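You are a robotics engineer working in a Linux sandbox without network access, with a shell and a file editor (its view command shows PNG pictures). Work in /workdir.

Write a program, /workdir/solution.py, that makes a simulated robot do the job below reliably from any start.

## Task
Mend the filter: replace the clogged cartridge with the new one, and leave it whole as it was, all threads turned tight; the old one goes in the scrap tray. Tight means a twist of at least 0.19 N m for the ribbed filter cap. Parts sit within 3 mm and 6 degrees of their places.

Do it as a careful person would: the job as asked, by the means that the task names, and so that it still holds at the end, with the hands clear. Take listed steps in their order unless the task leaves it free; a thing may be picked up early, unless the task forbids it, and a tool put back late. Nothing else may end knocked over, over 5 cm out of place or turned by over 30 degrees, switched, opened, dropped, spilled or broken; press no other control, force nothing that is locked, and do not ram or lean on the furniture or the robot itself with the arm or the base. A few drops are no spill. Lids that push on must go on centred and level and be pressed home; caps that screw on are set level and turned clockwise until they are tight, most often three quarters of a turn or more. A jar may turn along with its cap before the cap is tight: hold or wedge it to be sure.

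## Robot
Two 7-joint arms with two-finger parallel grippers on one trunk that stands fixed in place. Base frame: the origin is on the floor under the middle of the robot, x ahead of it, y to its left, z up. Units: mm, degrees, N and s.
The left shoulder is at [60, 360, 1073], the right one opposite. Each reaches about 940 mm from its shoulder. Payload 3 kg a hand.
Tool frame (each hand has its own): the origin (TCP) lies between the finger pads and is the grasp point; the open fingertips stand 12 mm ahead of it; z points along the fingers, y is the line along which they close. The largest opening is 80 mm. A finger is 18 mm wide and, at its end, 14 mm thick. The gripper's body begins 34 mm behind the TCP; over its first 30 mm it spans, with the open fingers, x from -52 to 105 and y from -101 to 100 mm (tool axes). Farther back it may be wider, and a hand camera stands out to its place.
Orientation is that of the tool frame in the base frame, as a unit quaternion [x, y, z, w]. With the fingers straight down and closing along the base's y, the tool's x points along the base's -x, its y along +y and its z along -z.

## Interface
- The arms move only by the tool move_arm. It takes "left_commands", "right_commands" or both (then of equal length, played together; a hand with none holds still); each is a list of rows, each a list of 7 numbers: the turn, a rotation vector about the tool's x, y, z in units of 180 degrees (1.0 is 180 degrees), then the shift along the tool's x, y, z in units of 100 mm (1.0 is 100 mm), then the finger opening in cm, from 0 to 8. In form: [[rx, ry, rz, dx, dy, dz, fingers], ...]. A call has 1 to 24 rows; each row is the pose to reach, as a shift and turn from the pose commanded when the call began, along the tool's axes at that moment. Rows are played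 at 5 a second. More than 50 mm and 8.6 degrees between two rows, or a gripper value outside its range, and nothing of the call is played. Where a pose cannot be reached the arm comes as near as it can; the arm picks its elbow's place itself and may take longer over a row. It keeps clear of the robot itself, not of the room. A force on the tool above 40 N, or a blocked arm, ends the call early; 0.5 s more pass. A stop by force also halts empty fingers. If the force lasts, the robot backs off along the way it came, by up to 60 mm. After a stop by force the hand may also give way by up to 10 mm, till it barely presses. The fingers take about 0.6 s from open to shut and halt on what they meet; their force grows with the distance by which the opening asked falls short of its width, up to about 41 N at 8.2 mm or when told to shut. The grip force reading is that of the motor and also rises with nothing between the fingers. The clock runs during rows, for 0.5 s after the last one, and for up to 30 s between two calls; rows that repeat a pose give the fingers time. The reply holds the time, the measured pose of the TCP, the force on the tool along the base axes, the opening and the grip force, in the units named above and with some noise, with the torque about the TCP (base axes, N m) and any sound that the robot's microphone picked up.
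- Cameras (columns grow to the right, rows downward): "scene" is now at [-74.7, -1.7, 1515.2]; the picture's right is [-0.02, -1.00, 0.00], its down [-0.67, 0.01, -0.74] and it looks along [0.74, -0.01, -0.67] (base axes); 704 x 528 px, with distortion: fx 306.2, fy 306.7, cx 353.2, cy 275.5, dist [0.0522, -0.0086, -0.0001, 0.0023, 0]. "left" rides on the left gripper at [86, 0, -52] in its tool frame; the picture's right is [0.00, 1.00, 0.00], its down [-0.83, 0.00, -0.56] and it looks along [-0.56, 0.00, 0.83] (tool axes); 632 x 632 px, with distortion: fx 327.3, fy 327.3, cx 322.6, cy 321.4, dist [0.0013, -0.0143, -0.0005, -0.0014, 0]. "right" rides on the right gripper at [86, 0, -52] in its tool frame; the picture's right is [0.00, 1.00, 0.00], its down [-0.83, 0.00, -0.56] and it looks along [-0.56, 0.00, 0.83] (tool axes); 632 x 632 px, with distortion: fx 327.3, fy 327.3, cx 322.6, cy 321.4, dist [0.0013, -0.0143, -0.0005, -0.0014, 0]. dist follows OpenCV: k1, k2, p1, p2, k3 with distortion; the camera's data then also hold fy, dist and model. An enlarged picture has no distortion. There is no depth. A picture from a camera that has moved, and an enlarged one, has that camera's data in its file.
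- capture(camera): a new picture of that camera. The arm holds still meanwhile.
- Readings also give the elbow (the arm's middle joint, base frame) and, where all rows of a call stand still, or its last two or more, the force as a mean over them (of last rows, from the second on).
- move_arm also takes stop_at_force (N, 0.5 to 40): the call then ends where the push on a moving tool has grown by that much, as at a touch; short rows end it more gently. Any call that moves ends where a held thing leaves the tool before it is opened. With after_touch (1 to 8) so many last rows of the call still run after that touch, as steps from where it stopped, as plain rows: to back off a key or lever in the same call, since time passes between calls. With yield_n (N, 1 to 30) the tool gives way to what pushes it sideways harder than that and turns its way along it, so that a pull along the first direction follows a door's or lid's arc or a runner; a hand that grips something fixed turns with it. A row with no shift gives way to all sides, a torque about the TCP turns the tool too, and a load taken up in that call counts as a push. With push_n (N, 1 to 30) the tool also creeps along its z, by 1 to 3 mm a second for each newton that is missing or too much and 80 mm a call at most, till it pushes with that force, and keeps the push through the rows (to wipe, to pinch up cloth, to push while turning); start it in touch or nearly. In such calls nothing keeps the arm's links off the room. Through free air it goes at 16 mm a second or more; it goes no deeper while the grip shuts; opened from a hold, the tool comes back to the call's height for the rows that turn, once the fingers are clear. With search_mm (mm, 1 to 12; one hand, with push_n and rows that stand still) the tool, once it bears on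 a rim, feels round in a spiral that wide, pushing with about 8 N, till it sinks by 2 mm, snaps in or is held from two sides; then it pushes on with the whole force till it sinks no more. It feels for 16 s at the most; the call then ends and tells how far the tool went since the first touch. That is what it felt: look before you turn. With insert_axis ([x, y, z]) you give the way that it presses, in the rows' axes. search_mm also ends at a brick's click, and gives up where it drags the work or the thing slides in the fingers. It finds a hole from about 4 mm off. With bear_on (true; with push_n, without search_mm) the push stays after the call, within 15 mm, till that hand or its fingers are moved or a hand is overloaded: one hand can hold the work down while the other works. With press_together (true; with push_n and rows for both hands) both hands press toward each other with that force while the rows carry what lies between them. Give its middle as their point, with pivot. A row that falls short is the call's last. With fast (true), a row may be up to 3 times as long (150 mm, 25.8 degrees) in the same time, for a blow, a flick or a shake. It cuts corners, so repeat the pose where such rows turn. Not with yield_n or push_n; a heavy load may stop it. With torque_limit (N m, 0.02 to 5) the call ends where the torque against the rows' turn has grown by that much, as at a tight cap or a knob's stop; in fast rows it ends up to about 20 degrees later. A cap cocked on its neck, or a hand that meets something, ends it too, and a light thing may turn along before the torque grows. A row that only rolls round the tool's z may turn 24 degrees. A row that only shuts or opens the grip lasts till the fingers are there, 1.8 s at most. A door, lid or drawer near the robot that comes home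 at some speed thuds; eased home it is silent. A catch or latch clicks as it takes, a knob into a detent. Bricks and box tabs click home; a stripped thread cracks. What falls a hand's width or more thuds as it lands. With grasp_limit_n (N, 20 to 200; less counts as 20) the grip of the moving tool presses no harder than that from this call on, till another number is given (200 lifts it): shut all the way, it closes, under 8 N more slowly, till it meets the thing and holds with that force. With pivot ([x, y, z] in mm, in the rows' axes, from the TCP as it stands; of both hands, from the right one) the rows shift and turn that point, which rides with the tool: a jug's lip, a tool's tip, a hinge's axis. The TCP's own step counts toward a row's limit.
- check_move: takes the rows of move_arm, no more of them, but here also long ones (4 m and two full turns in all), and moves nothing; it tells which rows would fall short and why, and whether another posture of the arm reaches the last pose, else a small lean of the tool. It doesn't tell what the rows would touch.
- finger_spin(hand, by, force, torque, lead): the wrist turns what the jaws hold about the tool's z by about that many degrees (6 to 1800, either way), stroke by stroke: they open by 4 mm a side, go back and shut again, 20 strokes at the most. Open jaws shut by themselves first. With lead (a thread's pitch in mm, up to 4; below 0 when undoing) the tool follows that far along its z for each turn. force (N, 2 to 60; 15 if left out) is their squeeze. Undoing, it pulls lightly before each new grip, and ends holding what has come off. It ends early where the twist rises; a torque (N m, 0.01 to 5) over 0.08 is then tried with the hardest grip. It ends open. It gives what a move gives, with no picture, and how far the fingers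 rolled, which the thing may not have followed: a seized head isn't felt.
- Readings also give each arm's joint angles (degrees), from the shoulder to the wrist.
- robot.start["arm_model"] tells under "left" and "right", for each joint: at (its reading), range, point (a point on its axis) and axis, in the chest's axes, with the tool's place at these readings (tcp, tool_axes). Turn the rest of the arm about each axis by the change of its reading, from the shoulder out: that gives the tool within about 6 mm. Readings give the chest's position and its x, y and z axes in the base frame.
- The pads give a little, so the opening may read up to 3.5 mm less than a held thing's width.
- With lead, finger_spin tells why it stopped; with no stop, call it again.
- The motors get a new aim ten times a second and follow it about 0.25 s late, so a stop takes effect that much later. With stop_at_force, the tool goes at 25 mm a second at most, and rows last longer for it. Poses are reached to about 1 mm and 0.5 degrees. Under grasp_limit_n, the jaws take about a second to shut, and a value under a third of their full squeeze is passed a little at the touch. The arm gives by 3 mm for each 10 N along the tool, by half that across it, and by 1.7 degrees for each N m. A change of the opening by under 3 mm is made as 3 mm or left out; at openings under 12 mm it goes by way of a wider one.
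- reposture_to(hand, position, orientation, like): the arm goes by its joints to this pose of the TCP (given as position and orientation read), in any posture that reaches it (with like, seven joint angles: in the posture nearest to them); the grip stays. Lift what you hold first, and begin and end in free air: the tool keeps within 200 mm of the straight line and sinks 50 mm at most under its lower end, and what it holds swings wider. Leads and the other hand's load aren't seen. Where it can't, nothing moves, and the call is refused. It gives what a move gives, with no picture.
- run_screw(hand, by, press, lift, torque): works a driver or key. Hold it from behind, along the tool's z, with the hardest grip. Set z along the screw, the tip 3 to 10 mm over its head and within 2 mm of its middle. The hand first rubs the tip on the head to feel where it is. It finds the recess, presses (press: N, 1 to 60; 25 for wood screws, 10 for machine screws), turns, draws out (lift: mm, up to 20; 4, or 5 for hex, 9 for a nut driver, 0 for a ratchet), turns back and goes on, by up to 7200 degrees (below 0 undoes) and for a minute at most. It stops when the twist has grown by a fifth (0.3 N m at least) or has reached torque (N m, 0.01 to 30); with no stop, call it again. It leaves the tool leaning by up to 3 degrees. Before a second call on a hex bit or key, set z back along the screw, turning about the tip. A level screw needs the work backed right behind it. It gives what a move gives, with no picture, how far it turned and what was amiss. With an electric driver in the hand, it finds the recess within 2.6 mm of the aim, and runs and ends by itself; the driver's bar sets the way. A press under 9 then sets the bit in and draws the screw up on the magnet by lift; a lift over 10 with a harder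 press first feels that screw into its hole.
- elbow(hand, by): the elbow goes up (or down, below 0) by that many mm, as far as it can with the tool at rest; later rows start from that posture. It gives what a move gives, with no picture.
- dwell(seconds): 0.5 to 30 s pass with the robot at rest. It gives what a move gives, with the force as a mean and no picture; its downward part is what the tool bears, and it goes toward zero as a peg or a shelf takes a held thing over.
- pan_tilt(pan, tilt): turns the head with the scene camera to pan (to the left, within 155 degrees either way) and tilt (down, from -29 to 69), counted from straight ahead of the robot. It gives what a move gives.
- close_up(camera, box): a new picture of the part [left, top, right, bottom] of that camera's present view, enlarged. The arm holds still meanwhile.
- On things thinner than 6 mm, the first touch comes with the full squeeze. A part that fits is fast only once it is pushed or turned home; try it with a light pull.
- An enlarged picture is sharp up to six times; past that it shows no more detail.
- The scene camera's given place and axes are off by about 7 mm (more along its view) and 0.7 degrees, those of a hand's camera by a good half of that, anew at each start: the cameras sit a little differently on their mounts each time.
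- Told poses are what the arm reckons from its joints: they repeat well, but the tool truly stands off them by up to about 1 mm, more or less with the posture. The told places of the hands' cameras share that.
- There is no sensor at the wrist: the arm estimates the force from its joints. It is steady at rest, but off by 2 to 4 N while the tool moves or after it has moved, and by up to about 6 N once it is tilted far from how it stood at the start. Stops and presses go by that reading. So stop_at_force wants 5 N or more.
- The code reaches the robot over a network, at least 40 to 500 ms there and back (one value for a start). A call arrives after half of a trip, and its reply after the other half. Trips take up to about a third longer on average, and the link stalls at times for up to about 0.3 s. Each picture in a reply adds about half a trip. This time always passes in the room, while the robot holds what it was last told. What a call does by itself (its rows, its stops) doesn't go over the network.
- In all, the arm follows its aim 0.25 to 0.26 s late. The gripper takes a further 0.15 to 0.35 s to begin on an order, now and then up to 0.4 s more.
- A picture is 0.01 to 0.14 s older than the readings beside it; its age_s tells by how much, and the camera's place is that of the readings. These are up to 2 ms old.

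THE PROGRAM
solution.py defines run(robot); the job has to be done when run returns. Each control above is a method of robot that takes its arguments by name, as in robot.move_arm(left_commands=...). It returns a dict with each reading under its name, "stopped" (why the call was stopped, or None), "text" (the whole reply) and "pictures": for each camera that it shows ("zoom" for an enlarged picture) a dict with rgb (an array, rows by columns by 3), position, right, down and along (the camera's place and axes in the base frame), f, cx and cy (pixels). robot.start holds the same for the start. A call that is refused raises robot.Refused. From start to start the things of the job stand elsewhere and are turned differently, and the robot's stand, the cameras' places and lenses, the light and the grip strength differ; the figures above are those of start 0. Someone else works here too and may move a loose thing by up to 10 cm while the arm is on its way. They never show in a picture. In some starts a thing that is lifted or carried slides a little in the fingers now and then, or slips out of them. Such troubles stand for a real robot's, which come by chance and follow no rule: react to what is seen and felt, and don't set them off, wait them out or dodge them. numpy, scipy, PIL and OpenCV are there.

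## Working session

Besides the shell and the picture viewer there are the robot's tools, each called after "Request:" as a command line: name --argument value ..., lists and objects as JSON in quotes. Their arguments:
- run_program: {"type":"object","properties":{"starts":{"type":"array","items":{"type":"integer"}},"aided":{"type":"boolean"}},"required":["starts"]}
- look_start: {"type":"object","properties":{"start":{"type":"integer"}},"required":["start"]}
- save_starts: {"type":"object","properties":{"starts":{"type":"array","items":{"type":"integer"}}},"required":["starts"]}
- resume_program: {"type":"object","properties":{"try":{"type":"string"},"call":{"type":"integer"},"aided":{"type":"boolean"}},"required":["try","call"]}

Start 0 reads:
clock: 0.0
left_position: [673.1, 144.8, 1113.8]
left_orientation: [0.0, 1.0, 0.0, 0.0]
left_wrist_force: [0.0, 0.0, 0.0]
left_ft_torque: [0.0, 0.0, 0.0]
left_grip_width: 80.0
left_grip_force: 0.1
left_joint angles: [13.6, 16.9, 6.7, 89.9, -2.0, 73.3, 20.6]
left_elbow: [223.1, 310.9, 1352.0]
right_position: [433.2, -304.9, 1071.0]
right_orientation: [0.0, 1.0, 0.001, 0.0]
right_wrist_force: [0.0, 0.0, 0.0]
right_ft_torque: [0.0, 0.0, 0.0]
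right_grip_width: 80.0
right_grip_force: 0.1
right_joint angles: [3.5, -30.3, 4.6, 148.5, 2.7, 61.8, 6.2]
right_elbow: [-29.0, -358.9, 1387.0]
chest position: [-0.1, -0.1, 1072.9]
chest axes: [[1.0, 0.0, 0.0], [0.0, 1.0, 0.0], [0.0, 0.0, 1.0]]
head pan, tilt: [-1.1, 42.4]
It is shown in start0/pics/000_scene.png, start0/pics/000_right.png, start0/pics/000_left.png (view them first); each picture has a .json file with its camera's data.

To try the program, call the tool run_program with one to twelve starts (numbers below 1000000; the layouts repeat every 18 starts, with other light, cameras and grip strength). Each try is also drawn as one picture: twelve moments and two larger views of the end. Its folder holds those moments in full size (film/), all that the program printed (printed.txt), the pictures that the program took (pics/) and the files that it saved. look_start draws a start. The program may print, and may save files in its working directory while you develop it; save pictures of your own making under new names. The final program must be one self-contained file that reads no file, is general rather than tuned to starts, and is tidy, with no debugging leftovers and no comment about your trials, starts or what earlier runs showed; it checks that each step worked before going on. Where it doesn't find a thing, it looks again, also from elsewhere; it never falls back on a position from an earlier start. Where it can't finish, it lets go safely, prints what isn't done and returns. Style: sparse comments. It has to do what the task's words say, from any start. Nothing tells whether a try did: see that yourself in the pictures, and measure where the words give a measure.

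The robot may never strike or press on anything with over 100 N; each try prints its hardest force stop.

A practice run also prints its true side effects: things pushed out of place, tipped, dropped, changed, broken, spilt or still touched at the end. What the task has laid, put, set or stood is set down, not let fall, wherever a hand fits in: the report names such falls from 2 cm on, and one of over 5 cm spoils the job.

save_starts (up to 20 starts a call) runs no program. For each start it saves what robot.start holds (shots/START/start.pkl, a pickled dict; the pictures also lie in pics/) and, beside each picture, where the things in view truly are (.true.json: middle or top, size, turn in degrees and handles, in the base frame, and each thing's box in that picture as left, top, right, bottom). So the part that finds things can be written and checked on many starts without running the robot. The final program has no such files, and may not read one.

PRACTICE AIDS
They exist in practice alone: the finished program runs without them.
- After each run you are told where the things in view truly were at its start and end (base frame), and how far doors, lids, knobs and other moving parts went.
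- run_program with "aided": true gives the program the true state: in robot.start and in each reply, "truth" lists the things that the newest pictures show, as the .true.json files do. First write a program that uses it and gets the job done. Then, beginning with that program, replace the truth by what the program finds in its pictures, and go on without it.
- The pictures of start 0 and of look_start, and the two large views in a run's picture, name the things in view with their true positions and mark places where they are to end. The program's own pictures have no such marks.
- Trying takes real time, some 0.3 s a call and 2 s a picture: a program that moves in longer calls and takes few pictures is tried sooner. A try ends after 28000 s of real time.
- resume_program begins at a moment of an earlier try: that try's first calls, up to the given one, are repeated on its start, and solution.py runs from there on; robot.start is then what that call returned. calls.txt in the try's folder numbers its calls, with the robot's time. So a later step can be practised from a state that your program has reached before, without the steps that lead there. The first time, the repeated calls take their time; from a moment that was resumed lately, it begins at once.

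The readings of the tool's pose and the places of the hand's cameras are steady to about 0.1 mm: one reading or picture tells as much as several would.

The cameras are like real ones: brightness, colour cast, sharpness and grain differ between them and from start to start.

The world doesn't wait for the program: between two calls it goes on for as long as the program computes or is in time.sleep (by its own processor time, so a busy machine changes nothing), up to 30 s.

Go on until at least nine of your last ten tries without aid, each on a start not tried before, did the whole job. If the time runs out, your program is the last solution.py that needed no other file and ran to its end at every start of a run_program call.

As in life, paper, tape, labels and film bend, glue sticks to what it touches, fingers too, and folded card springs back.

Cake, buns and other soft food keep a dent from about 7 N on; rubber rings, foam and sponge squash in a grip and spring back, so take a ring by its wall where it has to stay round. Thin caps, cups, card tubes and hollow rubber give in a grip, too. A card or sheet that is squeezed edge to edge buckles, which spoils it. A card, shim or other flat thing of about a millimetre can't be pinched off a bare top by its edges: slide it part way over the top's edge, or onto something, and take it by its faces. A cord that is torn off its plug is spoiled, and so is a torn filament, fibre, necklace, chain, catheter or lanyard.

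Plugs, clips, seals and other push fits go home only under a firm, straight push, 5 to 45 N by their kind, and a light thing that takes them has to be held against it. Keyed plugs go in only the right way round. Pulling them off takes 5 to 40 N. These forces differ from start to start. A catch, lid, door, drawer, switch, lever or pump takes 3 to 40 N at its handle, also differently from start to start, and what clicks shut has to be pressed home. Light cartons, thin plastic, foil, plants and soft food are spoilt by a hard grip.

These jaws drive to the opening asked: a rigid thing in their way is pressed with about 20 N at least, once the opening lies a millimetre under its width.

```bash
cd /workdir; ls -laR . | head -50; cat start0/pics/*.json; nproc; free -g; python3 -V
```

```text
.:
total 16
drwxr-xr-x  4 agent agent 4096 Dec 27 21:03 .
drwxr-xr-x 22 root  root  4096 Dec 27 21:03 ..
drwxr-xr-x  2 agent agent 4096 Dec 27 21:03 pics
drwxr-xr-x  3 agent agent 4096 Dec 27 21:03 start0

./pics:
total 8
drwxr-xr-x 2 agent agent 4096 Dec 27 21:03 .
drwxr-xr-x 4 agent agent 4096 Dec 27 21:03 ..

./start0:
total 12
drwxr-xr-x 3 agent agent 4096 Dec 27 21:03 .
drwxr-xr-x 4 agent agent 4096 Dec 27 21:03 ..
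drwxr-xr-x 2 agent agent 4096 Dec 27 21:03 pics

./start0/pics:
total 1444
drwxr-xr-x 2 agent agent   4096 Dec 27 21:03 .
drwxr-xr-x 3 agent agent   4096 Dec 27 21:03 ..
-rw-r--r-- 1 agent agent    272 Jan  1  1970 000_left.json
-rw-r--r-- 1 agent agent 492345 Jan  1  1970 000_left.png
-rw-r--r-- 1 agent agent    270 Jan  1  1970 000_right.json
-rw-r--r-- 1 agent agent 516724 Jan  1  1970 000_right.png
-rw-r--r-- 1 agent agent    274 Jan  1  1970 000_scene.json
-rw-r--r-- 1 agent agent 440799 Jan  1  1970 000_scene.png
{"position": [586.2, 145.4, 1166.0], "right": [0.0009, 1.0, 0.001], "down": [0.8276, -0.0014, 0.5613], "along": [0.5613, 0.0003, -0.8276], "f": 327.3, "cx": 322.6, "cy": 321.4, "fy": 327.3, "dist": [0.0013, -0.0143, -0.0005, -0.0014, 0], "model": "radial", "age_s": 0.024}{"position": [347.0, -304.5, 1124.4], "right": [0.001, 1.0, 0.0021], "down": [0.828, -0.002, 0.5608], "along": [0.5608, 0.0011, -0.828], "f": 327.3, "cx": 322.6, "cy": 321.4, "fy": 327.3, "dist": [0.0013, -0.0143, -0.0005, -0.0014, 0], "model": "radial", "age_s": 0.035}{"position": [-74.7, -1.7, 1515.2], "right": [-0.0189, -0.9998, 0.0], "down": [-0.6747, 0.0127, -0.738], "along": [0.7379, -0.0139, -0.6748], "f": 306.2, "cx": 353.2, "cy": 275.5, "fy": 306.7, "dist": [0.0522, -0.0086, -0.0001, 0.0023, 0], "model": "radial", "age_s": 0.042}2
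               total        used        free      shared  buff/cache   available
Mem:               3           0           3           0           0           3
Swap:              0           0           0
Python 3.13.15
```

View /workdir/start0/pics/000_scene.png

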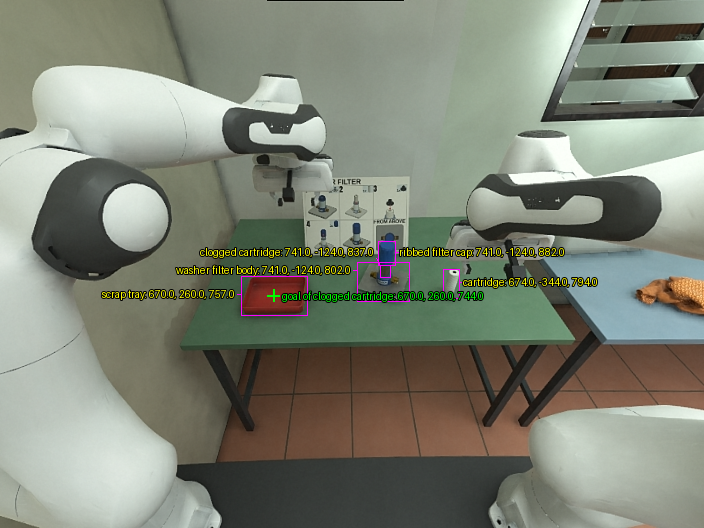

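View /workdir/start0/pics/000_right.png

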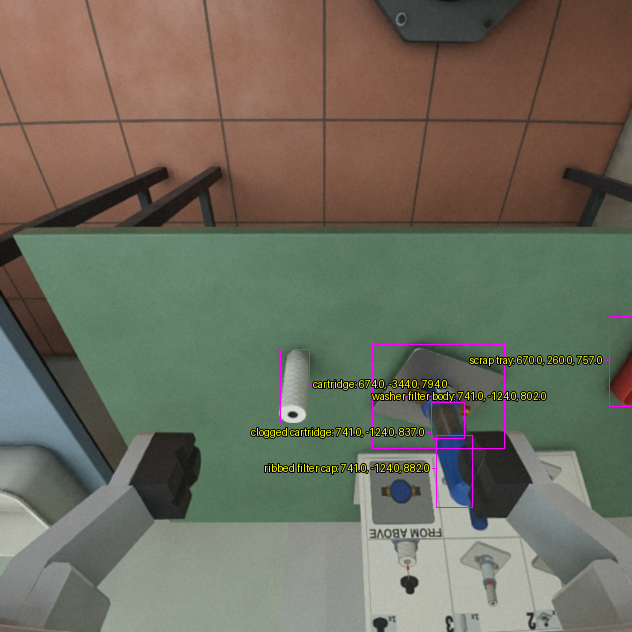

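View /workdir/start0/pics/000_left.png

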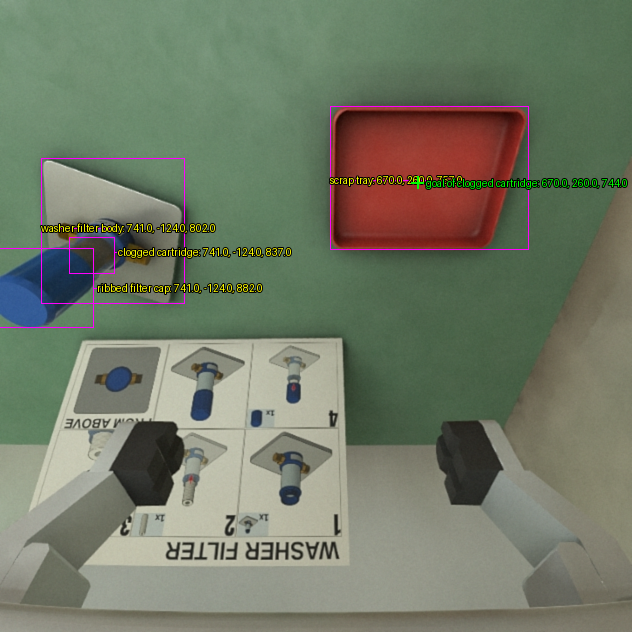

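Request:
save_starts --starts '[0,1,2,3,4,5,6,7,8,9,10,11,12,13,14,15,16,17]'

```text
shots/0: start.pkl, pics/000_scene.true.json, pics/000_right.true.json, pics/000_left.true.json
shots/1: start.pkl, pics/000_scene.true.json, pics/000_right.true.json, pics/000_left.true.json
shots/2: start.pkl, pics/000_scene.true.json, pics/000_right.true.json, pics/000_left.true.json
shots/3: start.pkl, pics/000_scene.true.json, pics/000_right.true.json, pics/000_left.true.json
shots/4: start.pkl, pics/000_scene.true.json, pics/000_right.true.json, pics/000_left.true.json
shots/5: start.pkl, pics/000_scene.true.json, pics/000_right.true.json, pics/000_left.true.json
shots/6: start.pkl, pics/000_scene.true.json, pics/000_right.true.json, pics/000_left.true.json
shots/7: start.pkl, pics/000_scene.true.json, pics/000_right.true.json, pics/000_left.true.json
shots/8: start.pkl, pics/000_scene.true.json, pics/000_right.true.json, pics/000_left.true.json
shots/9: start.pkl, pics/000_scene.true.json, pics/000_right.true.json, pics/000_left.true.json
shots/10: start.pkl, pics/000_scene.true.json, pics/000_right.true.json, pics/000_left.true.json
shots/11: start.pkl, pics/000_scene.true.json, pics/000_right.true.json, pics/000_left.true.json
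shots/12: start.pkl, pics/000_scene.true.json, pics/000_right.true.json, pics/000_left.true.json
shots/13: start.pkl, pics/000_scene.true.json, pics/000_right.true.json, pics/000_left.true.json
shots/14: start.pkl, pics/000_scene.true.json, pics/000_right.true.json, pics/000_left.true.json
shots/15: start.pkl, pics/000_scene.true.json, pics/000_right.true.json, pics/000_left.true.json
shots/16: start.pkl, pics/000_scene.true.json, pics/000_right.true.json, pics/000_left.true.json
shots/17: start.pkl, pics/000_scene.true.json, pics/000_right.true.json, pics/000_left.true.json
```

```bash
cd /workdir; ls shots/0 shots/0/pics; cat shots/0/pics/000_scene.true.json; echo; python3 -c "
import pickle
d=pickle.load(open('shots/0/start.pkl','rb'))
for k,v in d.items():
    if k=='pictures':
        for c,p in v.items(): print(c,{a:(b if a!='rgb' else b.shape) for a,b in p.items()})
    else: print(k,':',v)
"
```

```text
shots/0:
pics
start.pkl

shots/0/pics:
000_left.json
000_left.png
000_left.true.json
000_right.json
000_right.png
000_right.true.json
000_scene.json
000_scene.png
000_scene.true.json
{"time_s": 0.0, "things": [{"name": "washer filter body", "centre": [741.0, -124.0, 802.0], "size": [160.0, 150.0, 125.0], "yaw": -112.0, "tilt": 0, "foot_top_z": [740.0, 865.0], "box": [357, 262, 409, 301]}, {"name": "cartridge", "centre": [674.0, -344.0, 794.0], "size": [34.0, 34.0, 108.0], "yaw": -13.0, "tilt": 0, "foot_top_z": [740.0, 848.0], "box": [443, 269, 459, 298]}, {"name": "ribbed filter cap", "centre": [741.0, -124.0, 882.0], "size": [54.0, 54.0, 66.0], "yaw": -112.0, "tilt": 0, "foot_top_z": [849.0, 915.0], "box": [378, 241, 395, 265]}, {"name": "clogged cartridge", "centre": [741.0, -124.0, 837.0], "size": [34.0, 34.0, 108.0], "yaw": -112.0, "tilt": 0, "foot_top_z": [783.0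, 891.0], "box": [380, 265, 390, 277]}, {"name": "scrap tray", "top": [670.0, 260.0, 744.0], "size": [194.0, 144.0], "yaw": -90.0}, {"name": "scrap tray", "centre": [670.0, 260.0, 757.0], "size": [200.0, 150.0, 35.0], "yaw": -90.0, "tilt": 0, "foot_top_z": [740.0, 775.0], "box": [241, 276, 307, 315]}]}
stopped : None
text : clock: 0.0
left_position: [673.1, 144.8, 1113.8]
left_orientation: [0.0, 1.0, 0.0, 0.0]
left_wrist_force: [0.0, 0.0, 0.0]
left_ft_torque: [0.0, 0.0, 0.0]
left_grip_width: 80.0
left_grip_force: 0.1
left_joint angles: [13.6, 16.9, 6.7, 89.9, -2.0, 73.3, 20.6]
left_elbow: [223.1, 310.9, 1352.0]
right_position: [433.2, -304.9, 1071.0]
right_orientation: [0.0, 1.0, 0.001, 0.0]
right_wrist_force: [0.0, 0.0, 0.0]
right_ft_torque: [0.0, 0.0, 0.0]
right_grip_width: 80.0
right_grip_force: 0.1
right_joint angles: [3.5, -30.3, 4.6, 148.5, 2.7, 61.8, 6.2]
right_elbow: [-29.0, -358.9, 1387.0]
chest position: [-0.1, -0.1, 1072.9]
chest axes: [[1.0, 0.0, 0.0], [0.0, 1.0, 0.0], [0.0, 0.0, 1.0]]
head pan, tilt: [-1.1, 42.4]
clock : 0.0
left_position : [673.1, 144.8, 1113.8]
left_orientation : [0.0, 1.0, 0.0, 0.0]
left_wrist_force : [0.0, 0.0, 0.0]
left_ft_torque : [0.0, 0.0, 0.0]
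left_grip_width : 80.0
left_grip_force : 0.1
left_joint angles : [13.6, 16.9, 6.7, 89.9, -2.0, 73.3, 20.6]
left_elbow : [223.1, 310.9, 1352.0]
right_position : [433.2, -304.9, 1071.0]
right_orientation : [0.0, 1.0, 0.001, 0.0]
right_wrist_force : [0.0, 0.0, 0.0]
right_ft_torque : [0.0, 0.0, 0.0]
right_grip_width : 80.0
right_grip_force : 0.1
right_joint angles : [3.5, -30.3, 4.6, 148.5, 2.7, 61.8, 6.2]
right_elbow : [-29.0, -358.9, 1387.0]
chest position : [-0.1, -0.1, 1072.9]
chest axes : [[1.0, 0.0, 0.0], [0.0, 1.0, 0.0], [0.0, 0.0, 1.0]]
head pan, tilt : [-1.1, 42.4]
scene {'position': array([ -74.7,   -1.7, 1515.2]), 'right': array([-0.0189, -0.9998,  0.    ]), 'down': array([-0.6747,  0.0127, -0.738 ]), 'along': array([ 0.7379, -0.0139, -0.6748]), 'f': 306.2, 'cx': 353.2, 'cy': 275.5, 'fy': 306.7, 'dist': array([ 0.0522, -0.0086, -0.0001,  0.0023,  0.    ]), 'model': 'radial', 'age_s': 0.042, 'rgb': (528, 704, 3)}
right {'position': array([ 347. , -304.5, 1124.4]), 'right': array([0.001 , 1.    , 0.0021]), 'down': array([ 0.828 , -0.002 ,  0.5608]), 'along': array([ 0.5608,  0.0011, -0.828 ]), 'f': 327.3, 'cx': 322.6, 'cy': 321.4, 'fy': 327.3, 'dist': array([ 0.0013, -0.0143, -0.0005, -0.0014,  0.    ]), 'model': 'radial', 'age_s': 0.035, 'rgb': (632, 632, 3)}
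left {'position': array([ 586.2,  145.4, 1166. ]), 'right': array([9.e-04, 1.e+00, 1.e-03]), 'down': array([ 0.8276, -0.0014,  0.5613]), 'along': array([ 5.613e-01,  3.000e-04, -8.276e-01]), 'f': 327.3, 'cx': 322.6, 'cy': 321.4, 'fy': 327.3, 'dist': array([ 0.0013, -0.0143, -0.0005, -0.0014,  0.    ]), 'model': 'radial', 'age_s': 0.024, 'rgb': (632, 632, 3)}
arm_model : {'left': {'at': [13.6, 16.85, 6.68, 89.92, -2.02, 73.34, 20.57], 'range': [[-164.0, 164.0], [-99.0, 99.0], [-164.0, 164.0], [6.0, 174.0], [-164.0, 164.0], [-33.0, 179.0], [-209.0, 119.0]], 'point': [[60.0, 360.0, 0.0], [60.0, 360.0, 0.0], [149.1, 338.4, 302.4], [223.0, 310.7, 278.7], [590.6, 175.8, 247.6], [590.6, 175.8, 247.6], [673.0, 144.8, 140.6]], 'axis': [[0.0, 0.0, -1.0], [0.2352, 0.9719, 0.0], [-0.2818, 0.0682, -0.957], [0.3419, 0.9391, -0.0337], [-0.8969, 0.3368, 0.2866], [0.3515, 0.9362, -0.0001], [0.0, 0.0001, 1.0]], 'slides': [False, False, False, False, False, False, False], 'tcp': [673.0, 144.8, 40.6], 'tool_axes': [[-1.0, 0.0002, 0.0], [0.0002, 1.0, -0.0001], [0.0, -0.0001, -1.0]]}, 'right': {'at': [3.47, -30.31, 4.57, 148.5, 2.69, 61.79, 6.17], 'range': [[-164.0, 164.0], [-99.0, 99.0], [-164.0, 164.0], [6.0, 174.0], [-164.0, 164.0], [-33.0, 179.0], [-209.0, 119.0]], 'point': [[60.0, -360.0, 0.0], [60.0, -360.0, 0.0], [-99.2, -369.7, 272.8], [-28.7, -358.8, 314.3], [346.0, -314.4, 205.2], [346.0, -314.4, 205.2], [433.4, -304.9, 98.1]], 'axis': [[0.0, 0.0, 1.0], [-0.0606, 0.9982, 0.0], [-0.5038, -0.0306, 0.8633], [-0.1291, 0.9908, -0.0403], [0.8758, 0.0949, -0.4733], [-0.1072, 0.9942, 0.001], [-0.0008, 0.001, -1.0]], 'slides': [False, False, False, False, False, False, False], 'tcp': [433.3, -304.8, -1.9], 'tool_axes': [[-1.0, 0.0004, 0.0008], [0.0004, 1.0, 0.001], [-0.0008, 0.001, -1.0]]}}
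```

```bash
cd /workdir; python3 -c "
import pickle,json
from PIL import Image
for i in range(18):
    d=pickle.load(open(f'shots/{i}/start.pkl','rb'))
    print(i,d['left_position'],d['right_position'],d['chest position'],d['head pan, tilt'])
    t=json.load(open(f'shots/{i}/pics/000_scene.true.json'))
    print('   ',json.dumps(t)[:1500])
for k in range(3):
    M=Image.new('RGB',(704*3,528*2))
    for j in range(6):
        d=pickle.load(open(f'shots/{k*6+j}/start.pkl','rb'))
        M.paste(Image.fromarray(d['pictures']['scene']['rgb']),(704*(j%3),528*(j//3)))
    M.save(f'/tmp/m{k}.png')
"
```

```text
0 [673.1, 144.8, 1113.8] [433.2, -304.9, 1071.0] [-0.1, -0.1, 1072.9] [-1.1, 42.4]
    {"time_s": 0.0, "things": [{"name": "washer filter body", "centre": [741.0, -124.0, 802.0], "size": [160.0, 150.0, 125.0], "yaw": -112.0, "tilt": 0, "foot_top_z": [740.0, 865.0], "box": [357, 262, 409, 301]}, {"name": "cartridge", "centre": [674.0, -344.0, 794.0], "size": [34.0, 34.0, 108.0], "yaw": -13.0, "tilt": 0, "foot_top_z": [740.0, 848.0], "box": [443, 269, 459, 298]}, {"name": "ribbed filter cap", "centre": [741.0, -124.0, 882.0], "size": [54.0, 54.0, 66.0], "yaw": -112.0, "tilt": 0, "foot_top_z": [849.0, 915.0], "box": [378, 241, 395, 265]}, {"name": "clogged cartridge", "centre": [741.0, -124.0, 837.0], "size": [34.0, 34.0, 108.0], "yaw": -112.0, "tilt": 0, "foot_top_z": [783.0, 891.0], "box": [380, 265, 390, 277]}, {"name": "scrap tray", "top": [670.0, 260.0, 744.0], "size": [194.0, 144.0], "yaw": -90.0}, {"name": "scrap tray", "centre": [670.0, 260.0, 757.0], "size": [200.0, 150.0, 35.0], "yaw": -90.0, "tilt": 0, "foot_top_z": [740.0, 775.0], "box": [241, 276, 307, 315]}]}
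1 [536.4, 127.5, 1125.8] [508.6, -346.5, 1139.3] [0.1, -0.0, 1073.0] [-3.6, 43.8]
    {"time_s": 0.0, "things": [{"name": "washer filter body", "centre": [578.0, -100.0, 802.0], "size": [160.0, 150.0, 125.0], "yaw": -73.0, "tilt": 0, "foot_top_z": [740.0, 865.0], "box": [339, 289, 415, 347]}, {"name": "cartridge", "centre": [604.0, -290.0, 794.0], "size": [34.0, 34.0, 108.0], "yaw": -173.0, "tilt": 0, "foot_top_z": [740.0, 848.0], "box": [438, 275, 458, 313]}, {"name": "ribbed filter cap", "centre": [578.0, -100.0, 882.0], "size": [54.0, 54.0, 66.0], "yaw": -73.0, "tilt": 0, "foot_top_z": [849.0, 915.0], "box": [366, 263, 390, 298]}, {"name": "clogged cartridge", "centre": [578.0, -100.0, 837.0], "size": [34.0, 34.0, 108.0], "yaw": -73.0, "tilt": 0, "foot_top_z": [783.0, 891.0], "box": [370, 298, 383, 312]}, {"name": "scrap tray", "top": [620.0, 260.0, 744.0], "size": [194.0, 144.0], "yaw": -90.0}, {"name": "scrap tray", "centre": [620.0, 260.0, 757.0], "size": [200.0, 150.0, 35.0], "yaw": -90.0, "tilt": 0, "foot_top_z": [740.0, 775.0], "box": [194, 284, 280, 337]}]}
2 [631.2, 292.6, 1064.0] [495.5, -228.8, 1097.9] [0.1, -0.1, 1073.0] [0.3, 42.7]
    {"time_s": 0.0, "things": [{"name": "washer filter body", "centre": [676.0, -34.0, 802.0], "size": [160.0, 150.0, 125.0], "yaw": -95.0, "tilt": 0, "foot_top_z": [740.0, 865.0], "box": [341, 276, 385, 310]}, {"name": "cartridge", "centre": [772.0, -208.0, 794.0], "size": [34.0, 34.0, 108.0], "yaw": 131.0, "tilt": 0, "foot_top_z": [740.0, 848.0], "box": [401, 256, 413, 281]}, {"name": "ribbed filter cap", "centre": [676.0, -34.0, 882.0], "size": [54.0, 54.0, 66.0], "yaw": -95.0, "tilt": 0, "foot_top_z": [849.0, 915.0], "box": [357, 256, 373, 280]}, {"name": "clogged cartridge", "centre": [676.0, -34.0, 837.0], "size": [34.0, 34.0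, 108.0], "yaw": -95.0, "tilt": 0, "foot_top_z": [783.0, 891.0], "box": [360, 280, 369, 290]}, {"name": "scrap tray", "top": [720.0, 210.0, 744.0], "size": [194.0, 144.0], "yaw": -90.0}, {"name": "scrap tray", "centre": [720.0, 210.0, 757.0], "size": [200.0, 150.0, 35.0], "yaw": -90.0, "tilt": 0, "foot_top_z": [740.0, 775.0], "box": [274, 268, 329, 300]}]}
3 [658.7, 190.1, 1127.1] [574.9, -290.8, 1143.5] [-0.0, -0.1, 1072.9] [-1.9, 41.8]
    {"time_s": 0.0, "things": [{"name": "washer filter body", "centre": [759.0, -148.0, 802.0], "size": [160.0, 150.0, 125.0], "yaw": -152.0, "tilt": 0, "foot_top_z": [740.0, 865.0], "box": [360, 257, 414, 296]}, {"name": "cartridge", "centre": [719.0, -304.0, 794.0], "size": [34.0, 34.0, 108.0], "yaw": 58.0, "tilt": 0, "foot_top_z": [740.0, 848.0], "box": [424, 258, 438, 286]}, {"name": "ribbed filter cap", "centre": [759.0, -148.0, 882.0], "size": [54.0, 54.0, 66.0], "yaw": -152.0, "tilt": 0, "foot_top_z": [849.0, 915.0], "box": [381, 236, 397, 260]}, {"name": "clogged cartridge", "centre": [759.0, -148.0, 837.0], "size": [34.0, 34.0, 108.0], "yaw": -152.0, "tilt": 0, "foot_top_z": [783.0, 891.0], "box": [383, 260, 392, 272]}, {"name": "scrap tray", "top": [720.0, 260.0, 744.0], "size": [194.0, 144.0], "yaw": -90.0}, {"name": "scrap tray", "centre": [720.0, 260.0, 757.0], "size": [200.0, 150.0, 35.0], "yaw": -90.0, "tilt": 0, "foot_top_z": [740.0, 775.0], "box": [248, 267, 309, 302]}]}
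4 [569.8, 232.1, 1115.2] [493.7, -187.5, 1056.8] [-0.1, 0.1, 1073.0] [11.5, 42.6]
    {"time_s": 0.0, "things": [{"name": "washer filter body", "centre": [751.0, 17.0, 802.0], "size": [160.0, 150.0, 125.0], "yaw": -137.0, "tilt": 0, "foot_top_z": [740.0, 865.0], "box": [368, 262, 429, 308]}, {"name": "cartridge", "centre": [592.0, -7.0, 794.0], "size": [34.0, 34.0, 108.0], "yaw": -3.0, "tilt": 0, "foot_top_z": [740.0, 848.0], "box": [395, 294, 410, 326]}, {"name": "ribbed filter cap", "centre": [751.0, 17.0, 882.0], "size": [54.0, 54.0, 66.0], "yaw": -137.0, "tilt": 0, "foot_top_z": [849.0, 915.0], "box": [392, 241, 411, 267]}, {"name": "clogged cartridge", "centre": [751.0, 17.0, 837.0], "size": [34.0, 34.0, 108.0], "yaw": -137.0, "tilt": 0, "foot_top_z": [783.0, 891.0], "box": [393, 267, 405, 280]}, {"name": "scrap tray", "top": [720.0, 310.0, 744.0], "size": [194.0, 144.0], "yaw": -90.0}, {"name": "scrap tray", "centre": [720.0, 310.0, 757.0], "size": [200.0, 150.0, 35.0], "yaw": -90.0, "tilt": 0, "foot_top_z": [740.0, 775.0], "box": [279, 257, 345, 298]}]}
5 [643.8, 200.5, 1151.4] [512.4, -348.6, 1075.3] [0.0, 0.1, 1073.0] [3.9, 48.1]
    {"time_s": 0.0, "things": [{"name": "washer filter body", "centre": [643.0, -162.0, 802.0], "size": [160.0, 150.0, 125.0], "yaw": -126.0, "tilt": 0, "foot_top_z": [740.0, 865.0], "box": [378, 244, 436, 288]}, {"name": "cartridge", "centre": [483.0, -85.0, 794.0], "size": [34.0, 34.0, 108.0], "yaw": 154.0, "tilt": 0, "foot_top_z": [740.0, 848.0], "box": [382, 275, 396, 304]}, {"name": "ribbed filter cap", "centre": [643.0, -162.0, 882.0], "size": [54.0, 54.0, 66.0], "yaw": -126.0, "tilt": 0, "foot_top_z": [849.0, 915.0], "box": [404, 224, 423, 250]}, {"name": "clogged cartridge", "centre": [643.0, -162.0, 837.0], "size": [34.0, 34.0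, 108.0], "yaw": -126.0, "tilt": 0, "foot_top_z": [783.0, 891.0], "box": [404, 249, 415, 261]}, {"name": "scrap tray", "top": [570.0, 210.0, 744.0], "size": [194.0, 144.0], "yaw": -90.0}, {"name": "scrap tray", "centre": [570.0, 210.0, 757.0], "size": [200.0, 150.0, 35.0], "yaw": -90.0, "tilt": 0, "foot_top_z": [740.0, 775.0], "box": [271, 254, 334, 293]}]}
6 [564.8, 150.4, 1068.9] [531.8, -225.8, 1104.3] [-0.1, 0.1, 1073.0] [-2.3, 42.0]
    {"time_s": 0.0, "things": [{"name": "washer filter body", "centre": [713.0, -41.0, 802.0], "size": [160.0, 150.0, 125.0], "yaw": -80.0, "tilt": 0, "foot_top_z": [740.0, 865.0], "box": [333, 261, 388, 303]}, {"name": "cartridge", "centre": [652.0, -262.0, 794.0], "size": [34.0, 34.0, 108.0], "yaw": -171.0, "tilt": 0, "foot_top_z": [740.0, 848.0], "box": [424, 266, 440, 299]}, {"name": "ribbed filter cap", "centre": [713.0, -41.0, 882.0], "size": [54.0, 54.0, 66.0], "yaw": -80.0, "tilt": 0, "foot_top_z": [849.0, 915.0], "box": [350, 237, 369, 265]}, {"name": "clogged cartridge", "centre": [713.0, -41.0, 837.0], "size": [34.0, 34.0, 108.0], "yaw": -80.0, "tilt": 0, "foot_top_z": [783.0, 891.0], "box": [354, 265, 365, 278]}, {"name": "scrap tray", "top": [720.0, 210.0, 744.0], "size": [194.0, 144.0], "yaw": -90.0}, {"name": "scrap tray", "centre": [720.0, 210.0, 757.0], "size": [200.0, 150.0, 35.0], "yaw": -90.0, "tilt": 0, "foot_top_z": [740.0, 775.0], "box": [247, 262, 315, 302]}]}
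7 [578.6, 248.8, 1083.6] [449.9, -252.2, 1137.2] [-0.1, 0.0, 1072.9] [0.1, 47.4]
    {"time_s": 0.0, "things": [{"name": "washer filter body", "centre": [560.0, -1.0, 802.0], "size": [160.0, 150.0, 125.0], "yaw": -71.0, "tilt": 0, "foot_top_z": [740.0, 865.0], "box": [319, 262, 385, 313]}, {"name": "cartridge", "centre": [658.0, -366.0, 794.0], "size": [34.0, 34.0, 108.0], "yaw": 113.0, "tilt": 0, "foot_top_z": [740.0, 848.0], "box": [464, 235, 485, 268]}, {"name": "ribbed filter cap", "centre": [560.0, -1.0, 882.0], "size": [54.0, 54.0, 66.0], "yaw": -71.0, "tilt": 0, "foot_top_z": [849.0, 915.0], "box": [341, 237, 362, 270]}, {"name": "clogged cartridge", "centre": [560.0, -1.0, 837.0], "size": [34.0, 34.0, 108.0], "yaw": -71.0, "tilt": 0, "foot_top_z": [783.0, 891.0], "box": [345, 269, 357, 282]}, {"name": "scrap tray", "top": [570.0, 310.0, 744.0], "size": [194.0, 144.0], "yaw": -90.0}, {"name": "scrap tray", "centre": [570.0, 310.0, 757.0], "size": [200.0, 150.0, 35.0], "yaw": -90.0, "tilt": 0, "foot_top_z": [740.0, 775.0], "box": [201, 258, 282, 304]}]}
8 [505.4, 262.7, 1155.0] [647.0, -262.4, 1147.2] [0.1, -0.1, 1073.0] [-1.0, 44.9]
    {"time_s": 0.0, "things": [{"name": "washer filter body", "centre": [657.0, -13.0, 802.0], "size": [160.0, 150.0, 125.0], "yaw": -88.0, "tilt": 0, "foot_top_z": [740.0, 865.0], "box": [321, 257, 379, 302]}, {"name": "cartridge", "centre": [680.0, -210.0, 794.0], "size": [34.0, 34.0, 108.0], "yaw": 5.0, "tilt": 0, "foot_top_z": [740.0, 848.0], "box": [410, 244, 427, 280]}, {"name": "ribbed filter cap", "centre": [657.0, -13.0, 882.0], "size": [54.0, 54.0, 66.0], "yaw": -88.0, "tilt": 0, "foot_top_z": [849.0, 915.0], "box": [338, 229, 359, 261]}, {"name": "clogged cartridge", "centre": [657.0, -13.0, 837.0], "size": [34.0, 34.0, 108.0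], "yaw": -88.0, "tilt": 0, "foot_top_z": [783.0, 891.0], "box": [343, 261, 355, 275]}, {"name": "scrap tray", "top": [620.0, 210.0, 744.0], "size": [194.0, 144.0], "yaw": -90.0}, {"name": "scrap tray", "centre": [620.0, 210.0, 757.0], "size": [200.0, 150.0, 35.0], "yaw": -90.0, "tilt": 0, "foot_top_z": [740.0, 775.0], "box": [225, 265, 307, 313]}]}
9 [634.6, 274.1, 1091.7] [605.0, -305.7, 1091.7] [0.0, -0.0, 1073.1] [7.5, 42.2]
    {"time_s": 0.0, "things": [{"name": "washer filter body", "centre": [807.0, -108.0, 802.0], "size": [160.0, 150.0, 125.0], "yaw": -63.0, "tilt": 0, "foot_top_z": [740.0, 865.0], "box": [393, 254, 459, 301]}, {"name": "cartridge", "centre": [664.0, -138.0, 794.0], "size": [34.0, 34.0, 108.0], "yaw": 28.0, "tilt": 0, "foot_top_z": [740.0, 848.0], "box": [430, 283, 449, 319]}, {"name": "ribbed filter cap", "centre": [807.0, -108.0, 882.0], "size": [54.0, 54.0, 66.0], "yaw": -63.0, "tilt": 0, "foot_top_z": [849.0, 915.0], "box": [420, 230, 443, 259]}, {"name": "clogged cartridge", "centre": [807.0, -108.0, 837.0], "size": [34.0, 34.0, 108.0], "yaw": -63.0, "tilt": 0, "foot_top_z": [783.0, 891.0], "box": [421, 258, 434, 274]}, {"name": "scrap tray", "top": [770.0, 360.0, 744.0], "size": [194.0, 144.0], "yaw": -90.0}, {"name": "scrap tray", "centre": [770.0, 360.0, 757.0], "size": [200.0, 150.0, 35.0], "yaw": -90.0, "tilt": 0, "foot_top_z": [740.0, 775.0], "box": [240, 251, 313, 293]}]}
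10 [469.6, 227.6, 1117.8] [602.2, -174.5, 1110.2] [0.1, 0.1, 1073.0] [9.5, 41.7]
    {"time_s": 0.0, "things": [{"name": "washer filter body", "centre": [738.0, 26.0, 802.0], "size": [160.0, 150.0, 125.0], "yaw": -122.0, "tilt": 0, "foot_top_z": [740.0, 865.0], "box": [357, 266, 423, 314]}, {"name": "cartridge", "centre": [886.0, -87.0, 794.0], "size": [34.0, 34.0, 108.0], "yaw": -103.0, "tilt": 0, "foot_top_z": [740.0, 848.0], "box": [420, 238, 435, 269]}, {"name": "ribbed filter cap", "centre": [738.0, 26.0, 882.0], "size": [54.0, 54.0, 66.0], "yaw": -122.0, "tilt": 0, "foot_top_z": [849.0, 915.0], "box": [383, 243, 403, 271]}, {"name": "clogged cartridge", "centre": [738.0, 26.0, 837.0], "size": [34.0, 34.0, 108.0], "yaw": -122.0, "tilt": 0, "foot_top_z": [783.0, 891.0], "box": [385, 271, 397, 285]}, {"name": "scrap tray", "top": [670.0, 360.0, 744.0], "size": [194.0, 144.0], "yaw": -90.0}, {"name": "scrap tray", "centre": [670.0, 360.0, 757.0], "size": [200.0, 150.0, 35.0], "yaw": -90.0, "tilt": 0, "foot_top_z": [740.0, 775.0], "box": [245, 268, 320, 313]}]}
11 [582.5, 273.0, 1138.5] [604.8, -299.6, 1104.0] [0.0, -0.0, 1072.9] [2.1, 42.5]
    {"time_s": 0.0, "things": [{"name": "washer filter body", "centre": [725.0, -40.0, 802.0], "size": [160.0, 150.0, 125.0], "yaw": -174.0, "tilt": 0, "foot_top_z": [740.0, 865.0], "box": [352, 264, 402, 306]}, {"name": "cartridge", "centre": [622.0, -254.0, 794.0], "size": [34.0, 34.0, 108.0], "yaw": 5.0, "tilt": 0, "foot_top_z": [740.0, 848.0], "box": [439, 284, 458, 317]}, {"name": "ribbed filter cap", "centre": [725.0, -40.0, 882.0], "size": [54.0, 54.0, 66.0], "yaw": -174.0, "tilt": 0, "foot_top_z": [849.0, 915.0], "box": [368, 241, 387, 269]}, {"name": "clogged cartridge", "centre": [725.0, -40.0, 837.0], "size": [34.0, 34.0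, 108.0], "yaw": -174.0, "tilt": 0, "foot_top_z": [783.0, 891.0], "box": [371, 268, 382, 282]}, {"name": "scrap tray", "top": [670.0, 260.0, 744.0], "size": [194.0, 144.0], "yaw": -90.0}, {"name": "scrap tray", "centre": [670.0, 260.0, 757.0], "size": [200.0, 150.0, 35.0], "yaw": -90.0, "tilt": 0, "foot_top_z": [740.0, 775.0], "box": [245, 274, 316, 315]}]}
12 [568.8, 105.4, 1061.4] [465.0, -398.1, 1102.8] [0.1, -0.1, 1073.0] [-8.2, 45.1]
    {"time_s": 0.0, "things": [{"name": "washer filter body", "centre": [689.0, -165.0, 802.0], "size": [160.0, 150.0, 125.0], "yaw": -15.0, "tilt": 0, "foot_top_z": [740.0, 865.0], "box": [341, 250, 386, 288]}, {"name": "cartridge", "centre": [515.0, -397.0, 794.0], "size": [34.0, 34.0, 108.0], "yaw": -129.0, "tilt": 0, "foot_top_z": [740.0, 848.0], "box": [438, 274, 457, 304]}, {"name": "ribbed filter cap", "centre": [689.0, -165.0, 882.0], "size": [54.0, 54.0, 66.0], "yaw": -15.0, "tilt": 0, "foot_top_z": [849.0, 915.0], "box": [357, 228, 374, 254]}, {"name": "clogged cartridge", "centre": [689.0, -165.0, 837.0], "size": [34.0, 34.0, 108.0], "yaw": -15.0, "tilt": 0, "foot_top_z": [783.0, 891.0], "box": [360, 254, 370, 266]}, {"name": "scrap tray", "top": [620.0, 210.0, 744.0], "size": [194.0, 144.0], "yaw": -90.0}, {"name": "scrap tray", "centre": [620.0, 210.0, 757.0], "size": [200.0, 150.0, 35.0], "yaw": -90.0, "tilt": 0, "foot_top_z": [740.0, 775.0], "box": [219, 271, 287, 318]}, {"name": "filter leaflet", "centre": [928.0, -9.0, 873.0], "size": [420.0, 193.0, 265.0], "yaw": -90.0, "tilt": 0, "foot_top_z": [740.0, 1005.0], "box": [259, 162, 371, 255]}]}
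13 [533.0, 250.0, 1085.1] [600.7, -195.9, 1136.0] [0.0, 0.1, 1073.0] [9.6, 44.9]
    {"time_s": 0.0, "things": [{"name": "washer filter body", "centre": [686.0, 8.0, 802.0], "size": [160.0, 150.0, 125.0], "yaw": -77.0, "tilt": 0, "foot_top_z": [740.0, 865.0], "box": [365, 263, 421, 305]}, {"name": "cartridge", "centre": [647.0, -194.0, 794.0], "size": [34.0, 34.0, 108.0], "yaw": -155.0, "tilt": 0, "foot_top_z": [740.0, 848.0], "box": [452, 275, 472, 308]}, {"name": "ribbed filter cap", "centre": [686.0, 8.0, 882.0], "size": [54.0, 54.0, 66.0], "yaw": -77.0, "tilt": 0, "foot_top_z": [849.0, 915.0], "box": [386, 239, 406, 268]}, {"name": "clogged cartridge", "centre": [686.0, 8.0, 837.0], "size": [34.0, 34.0, 108.0], "yaw": -77.0, "tilt": 0, "foot_top_z": [783.0, 891.0], "box": [388, 267, 400, 281]}, {"name": "scrap tray", "top": [620.0, 310.0, 744.0], "size": [194.0, 144.0], "yaw": -90.0}, {"name": "scrap tray", "centre": [620.0, 310.0, 757.0], "size": [200.0, 150.0, 35.0], "yaw": -90.0, "tilt": 0, "foot_top_z": [740.0, 775.0], "box": [255, 264, 330, 311]}]}
14 [556.5, 329.6, 1087.8] [547.2, -132.7, 1090.1] [0.1, 0.0, 1073.1] [7.2, 43.8]
    {"time_s": 0.0, "things": [{"name": "washer filter body", "centre": [655.0, 52.0, 802.0], "size": [160.0, 150.0, 125.0], "yaw": -103.0, "tilt": 0, "foot_top_z": [740.0, 865.0], "box": [339, 271, 391, 311]}, {"name": "cartridge", "centre": [605.0, -134.0, 794.0], "size": [34.0, 34.0, 108.0], "yaw": -36.0, "tilt": 0, "foot_top_z": [740.0, 848.0], "box": [413, 281, 428, 311]}, {"name": "ribbed filter cap", "centre": [655.0, 52.0, 882.0], "size": [54.0, 54.0, 66.0], "yaw": -103.0, "tilt": 0, "foot_top_z": [849.0, 915.0], "box": [358, 250, 376, 275]}, {"name": "clogged cartridge", "centre": [655.0, 52.0, 837.0], "size": [34.0, 34.0, 108.0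], "yaw": -103.0, "tilt": 0, "foot_top_z": [783.0, 891.0], "box": [361, 275, 371, 287]}, {"name": "scrap tray", "top": [670.0, 310.0, 744.0], "size": [194.0, 144.0], "yaw": -90.0}, {"name": "scrap tray", "centre": [670.0, 310.0, 757.0], "size": [200.0, 150.0, 35.0], "yaw": -90.0, "tilt": 0, "foot_top_z": [740.0, 775.0], "box": [264, 262, 326, 299]}]}
15 [618.1, 155.9, 1072.0] [481.8, -294.8, 1059.1] [0.1, 0.1, 1073.1] [5.7, 48.3]
    {"time_s": 0.0, "things": [{"name": "washer filter body", "centre": [638.0, -130.0, 802.0], "size": [160.0, 150.0, 125.0], "yaw": -72.0, "tilt": 0, "foot_top_z": [740.0, 865.0], "box": [392, 246, 456, 293]}, {"name": "cartridge", "centre": [505.0, -172.0, 794.0], "size": [34.0, 34.0, 108.0], "yaw": -9.0, "tilt": 0, "foot_top_z": [740.0, 848.0], "box": [433, 277, 454, 311]}, {"name": "ribbed filter cap", "centre": [638.0, -130.0, 882.0], "size": [54.0, 54.0, 66.0], "yaw": -72.0, "tilt": 0, "foot_top_z": [849.0, 915.0], "box": [418, 222, 442, 252]}, {"name": "clogged cartridge", "centre": [638.0, -130.0, 837.0], "size": [34.0, 34.0, 108.0], "yaw": -72.0, "tilt": 0, "foot_top_z": [783.0, 891.0], "box": [419, 251, 432, 265]}, {"name": "scrap tray", "top": [620.0, 210.0, 744.0], "size": [194.0, 144.0], "yaw": -90.0}, {"name": "scrap tray", "centre": [620.0, 210.0, 757.0], "size": [200.0, 150.0, 35.0], "yaw": -90.0, "tilt": 0, "foot_top_z": [740.0, 775.0], "box": [276, 242, 347, 287]}]}
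16 [569.1, 209.0, 1117.6] [492.8, -268.8, 1132.4] [-0.0, -0.1, 1073.0] [3.8, 42.6]
    {"time_s": 0.0, "things": [{"name": "washer filter body", "centre": [790.0, -137.0, 802.0], "size": [160.0, 150.0, 125.0], "yaw": -141.0, "tilt": 0, "foot_top_z": [740.0, 865.0], "box": [378, 248, 437, 292]}, {"name": "cartridge", "centre": [633.0, -98.0, 794.0], "size": [34.0, 34.0, 108.0], "yaw": -146.0, "tilt": 0, "foot_top_z": [740.0, 848.0], "box": [392, 276, 406, 308]}, {"name": "ribbed filter cap", "centre": [790.0, -137.0, 882.0], "size": [54.0, 54.0, 66.0], "yaw": -141.0, "tilt": 0, "foot_top_z": [849.0, 915.0], "box": [402, 228, 422, 253]}, {"name": "clogged cartridge", "centre": [790.0, -137.0, 837.0], "size": [34.0, 34.0, 108.0], "yaw": -141.0, "tilt": 0, "foot_top_z": [783.0, 891.0], "box": [403, 253, 415, 266]}, {"name": "scrap tray", "top": [720.0, 210.0, 744.0], "size": [194.0, 144.0], "yaw": -90.0}, {"name": "scrap tray", "centre": [720.0, 210.0, 757.0], "size": [200.0, 150.0, 35.0], "yaw": -90.0, "tilt": 0, "foot_top_z": [740.0, 775.0], "box": [274, 257, 338, 296]}]}
17 [561.0, 276.8, 1095.3] [564.1, -218.9, 1075.7] [0.1, -0.0, 1072.9] [10.5, 43.1]
    {"time_s": 0.0, "things": [{"name": "washer filter body", "centre": [711.0, 54.0, 802.0], "size": [160.0, 150.0, 125.0], "yaw": -82.0, "tilt": 0, "foot_top_z": [740.0, 865.0], "box": [360, 264, 408, 302]}, {"name": "cartridge", "centre": [665.0, -172.0, 794.0], "size": [34.0, 34.0, 108.0], "yaw": -38.0, "tilt": 0, "foot_top_z": [740.0, 848.0], "box": [444, 278, 463, 308]}, {"name": "ribbed filter cap", "centre": [711.0, 54.0, 882.0], "size": [54.0, 54.0, 66.0], "yaw": -82.0, "tilt": 0, "foot_top_z": [849.0, 915.0], "box": [377, 242, 395, 268]}, {"name": "clogged cartridge", "centre": [711.0, 54.0, 837.0], "size": [34.0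, 34.0, 108.0], "yaw": -82.0, "tilt": 0, "foot_top_z": [783.0, 891.0], "box": [379, 267, 390, 280]}, {"name": "scrap tray", "top": [720.0, 360.0, 744.0], "size": [194.0, 144.0], "yaw": -90.0}, {"name": "scrap tray", "centre": [720.0, 360.0, 757.0], "size": [200.0, 150.0, 35.0], "yaw": -90.0, "tilt": 0, "foot_top_z": [740.0, 775.0], "box": [268, 251, 331, 290]}]}
```

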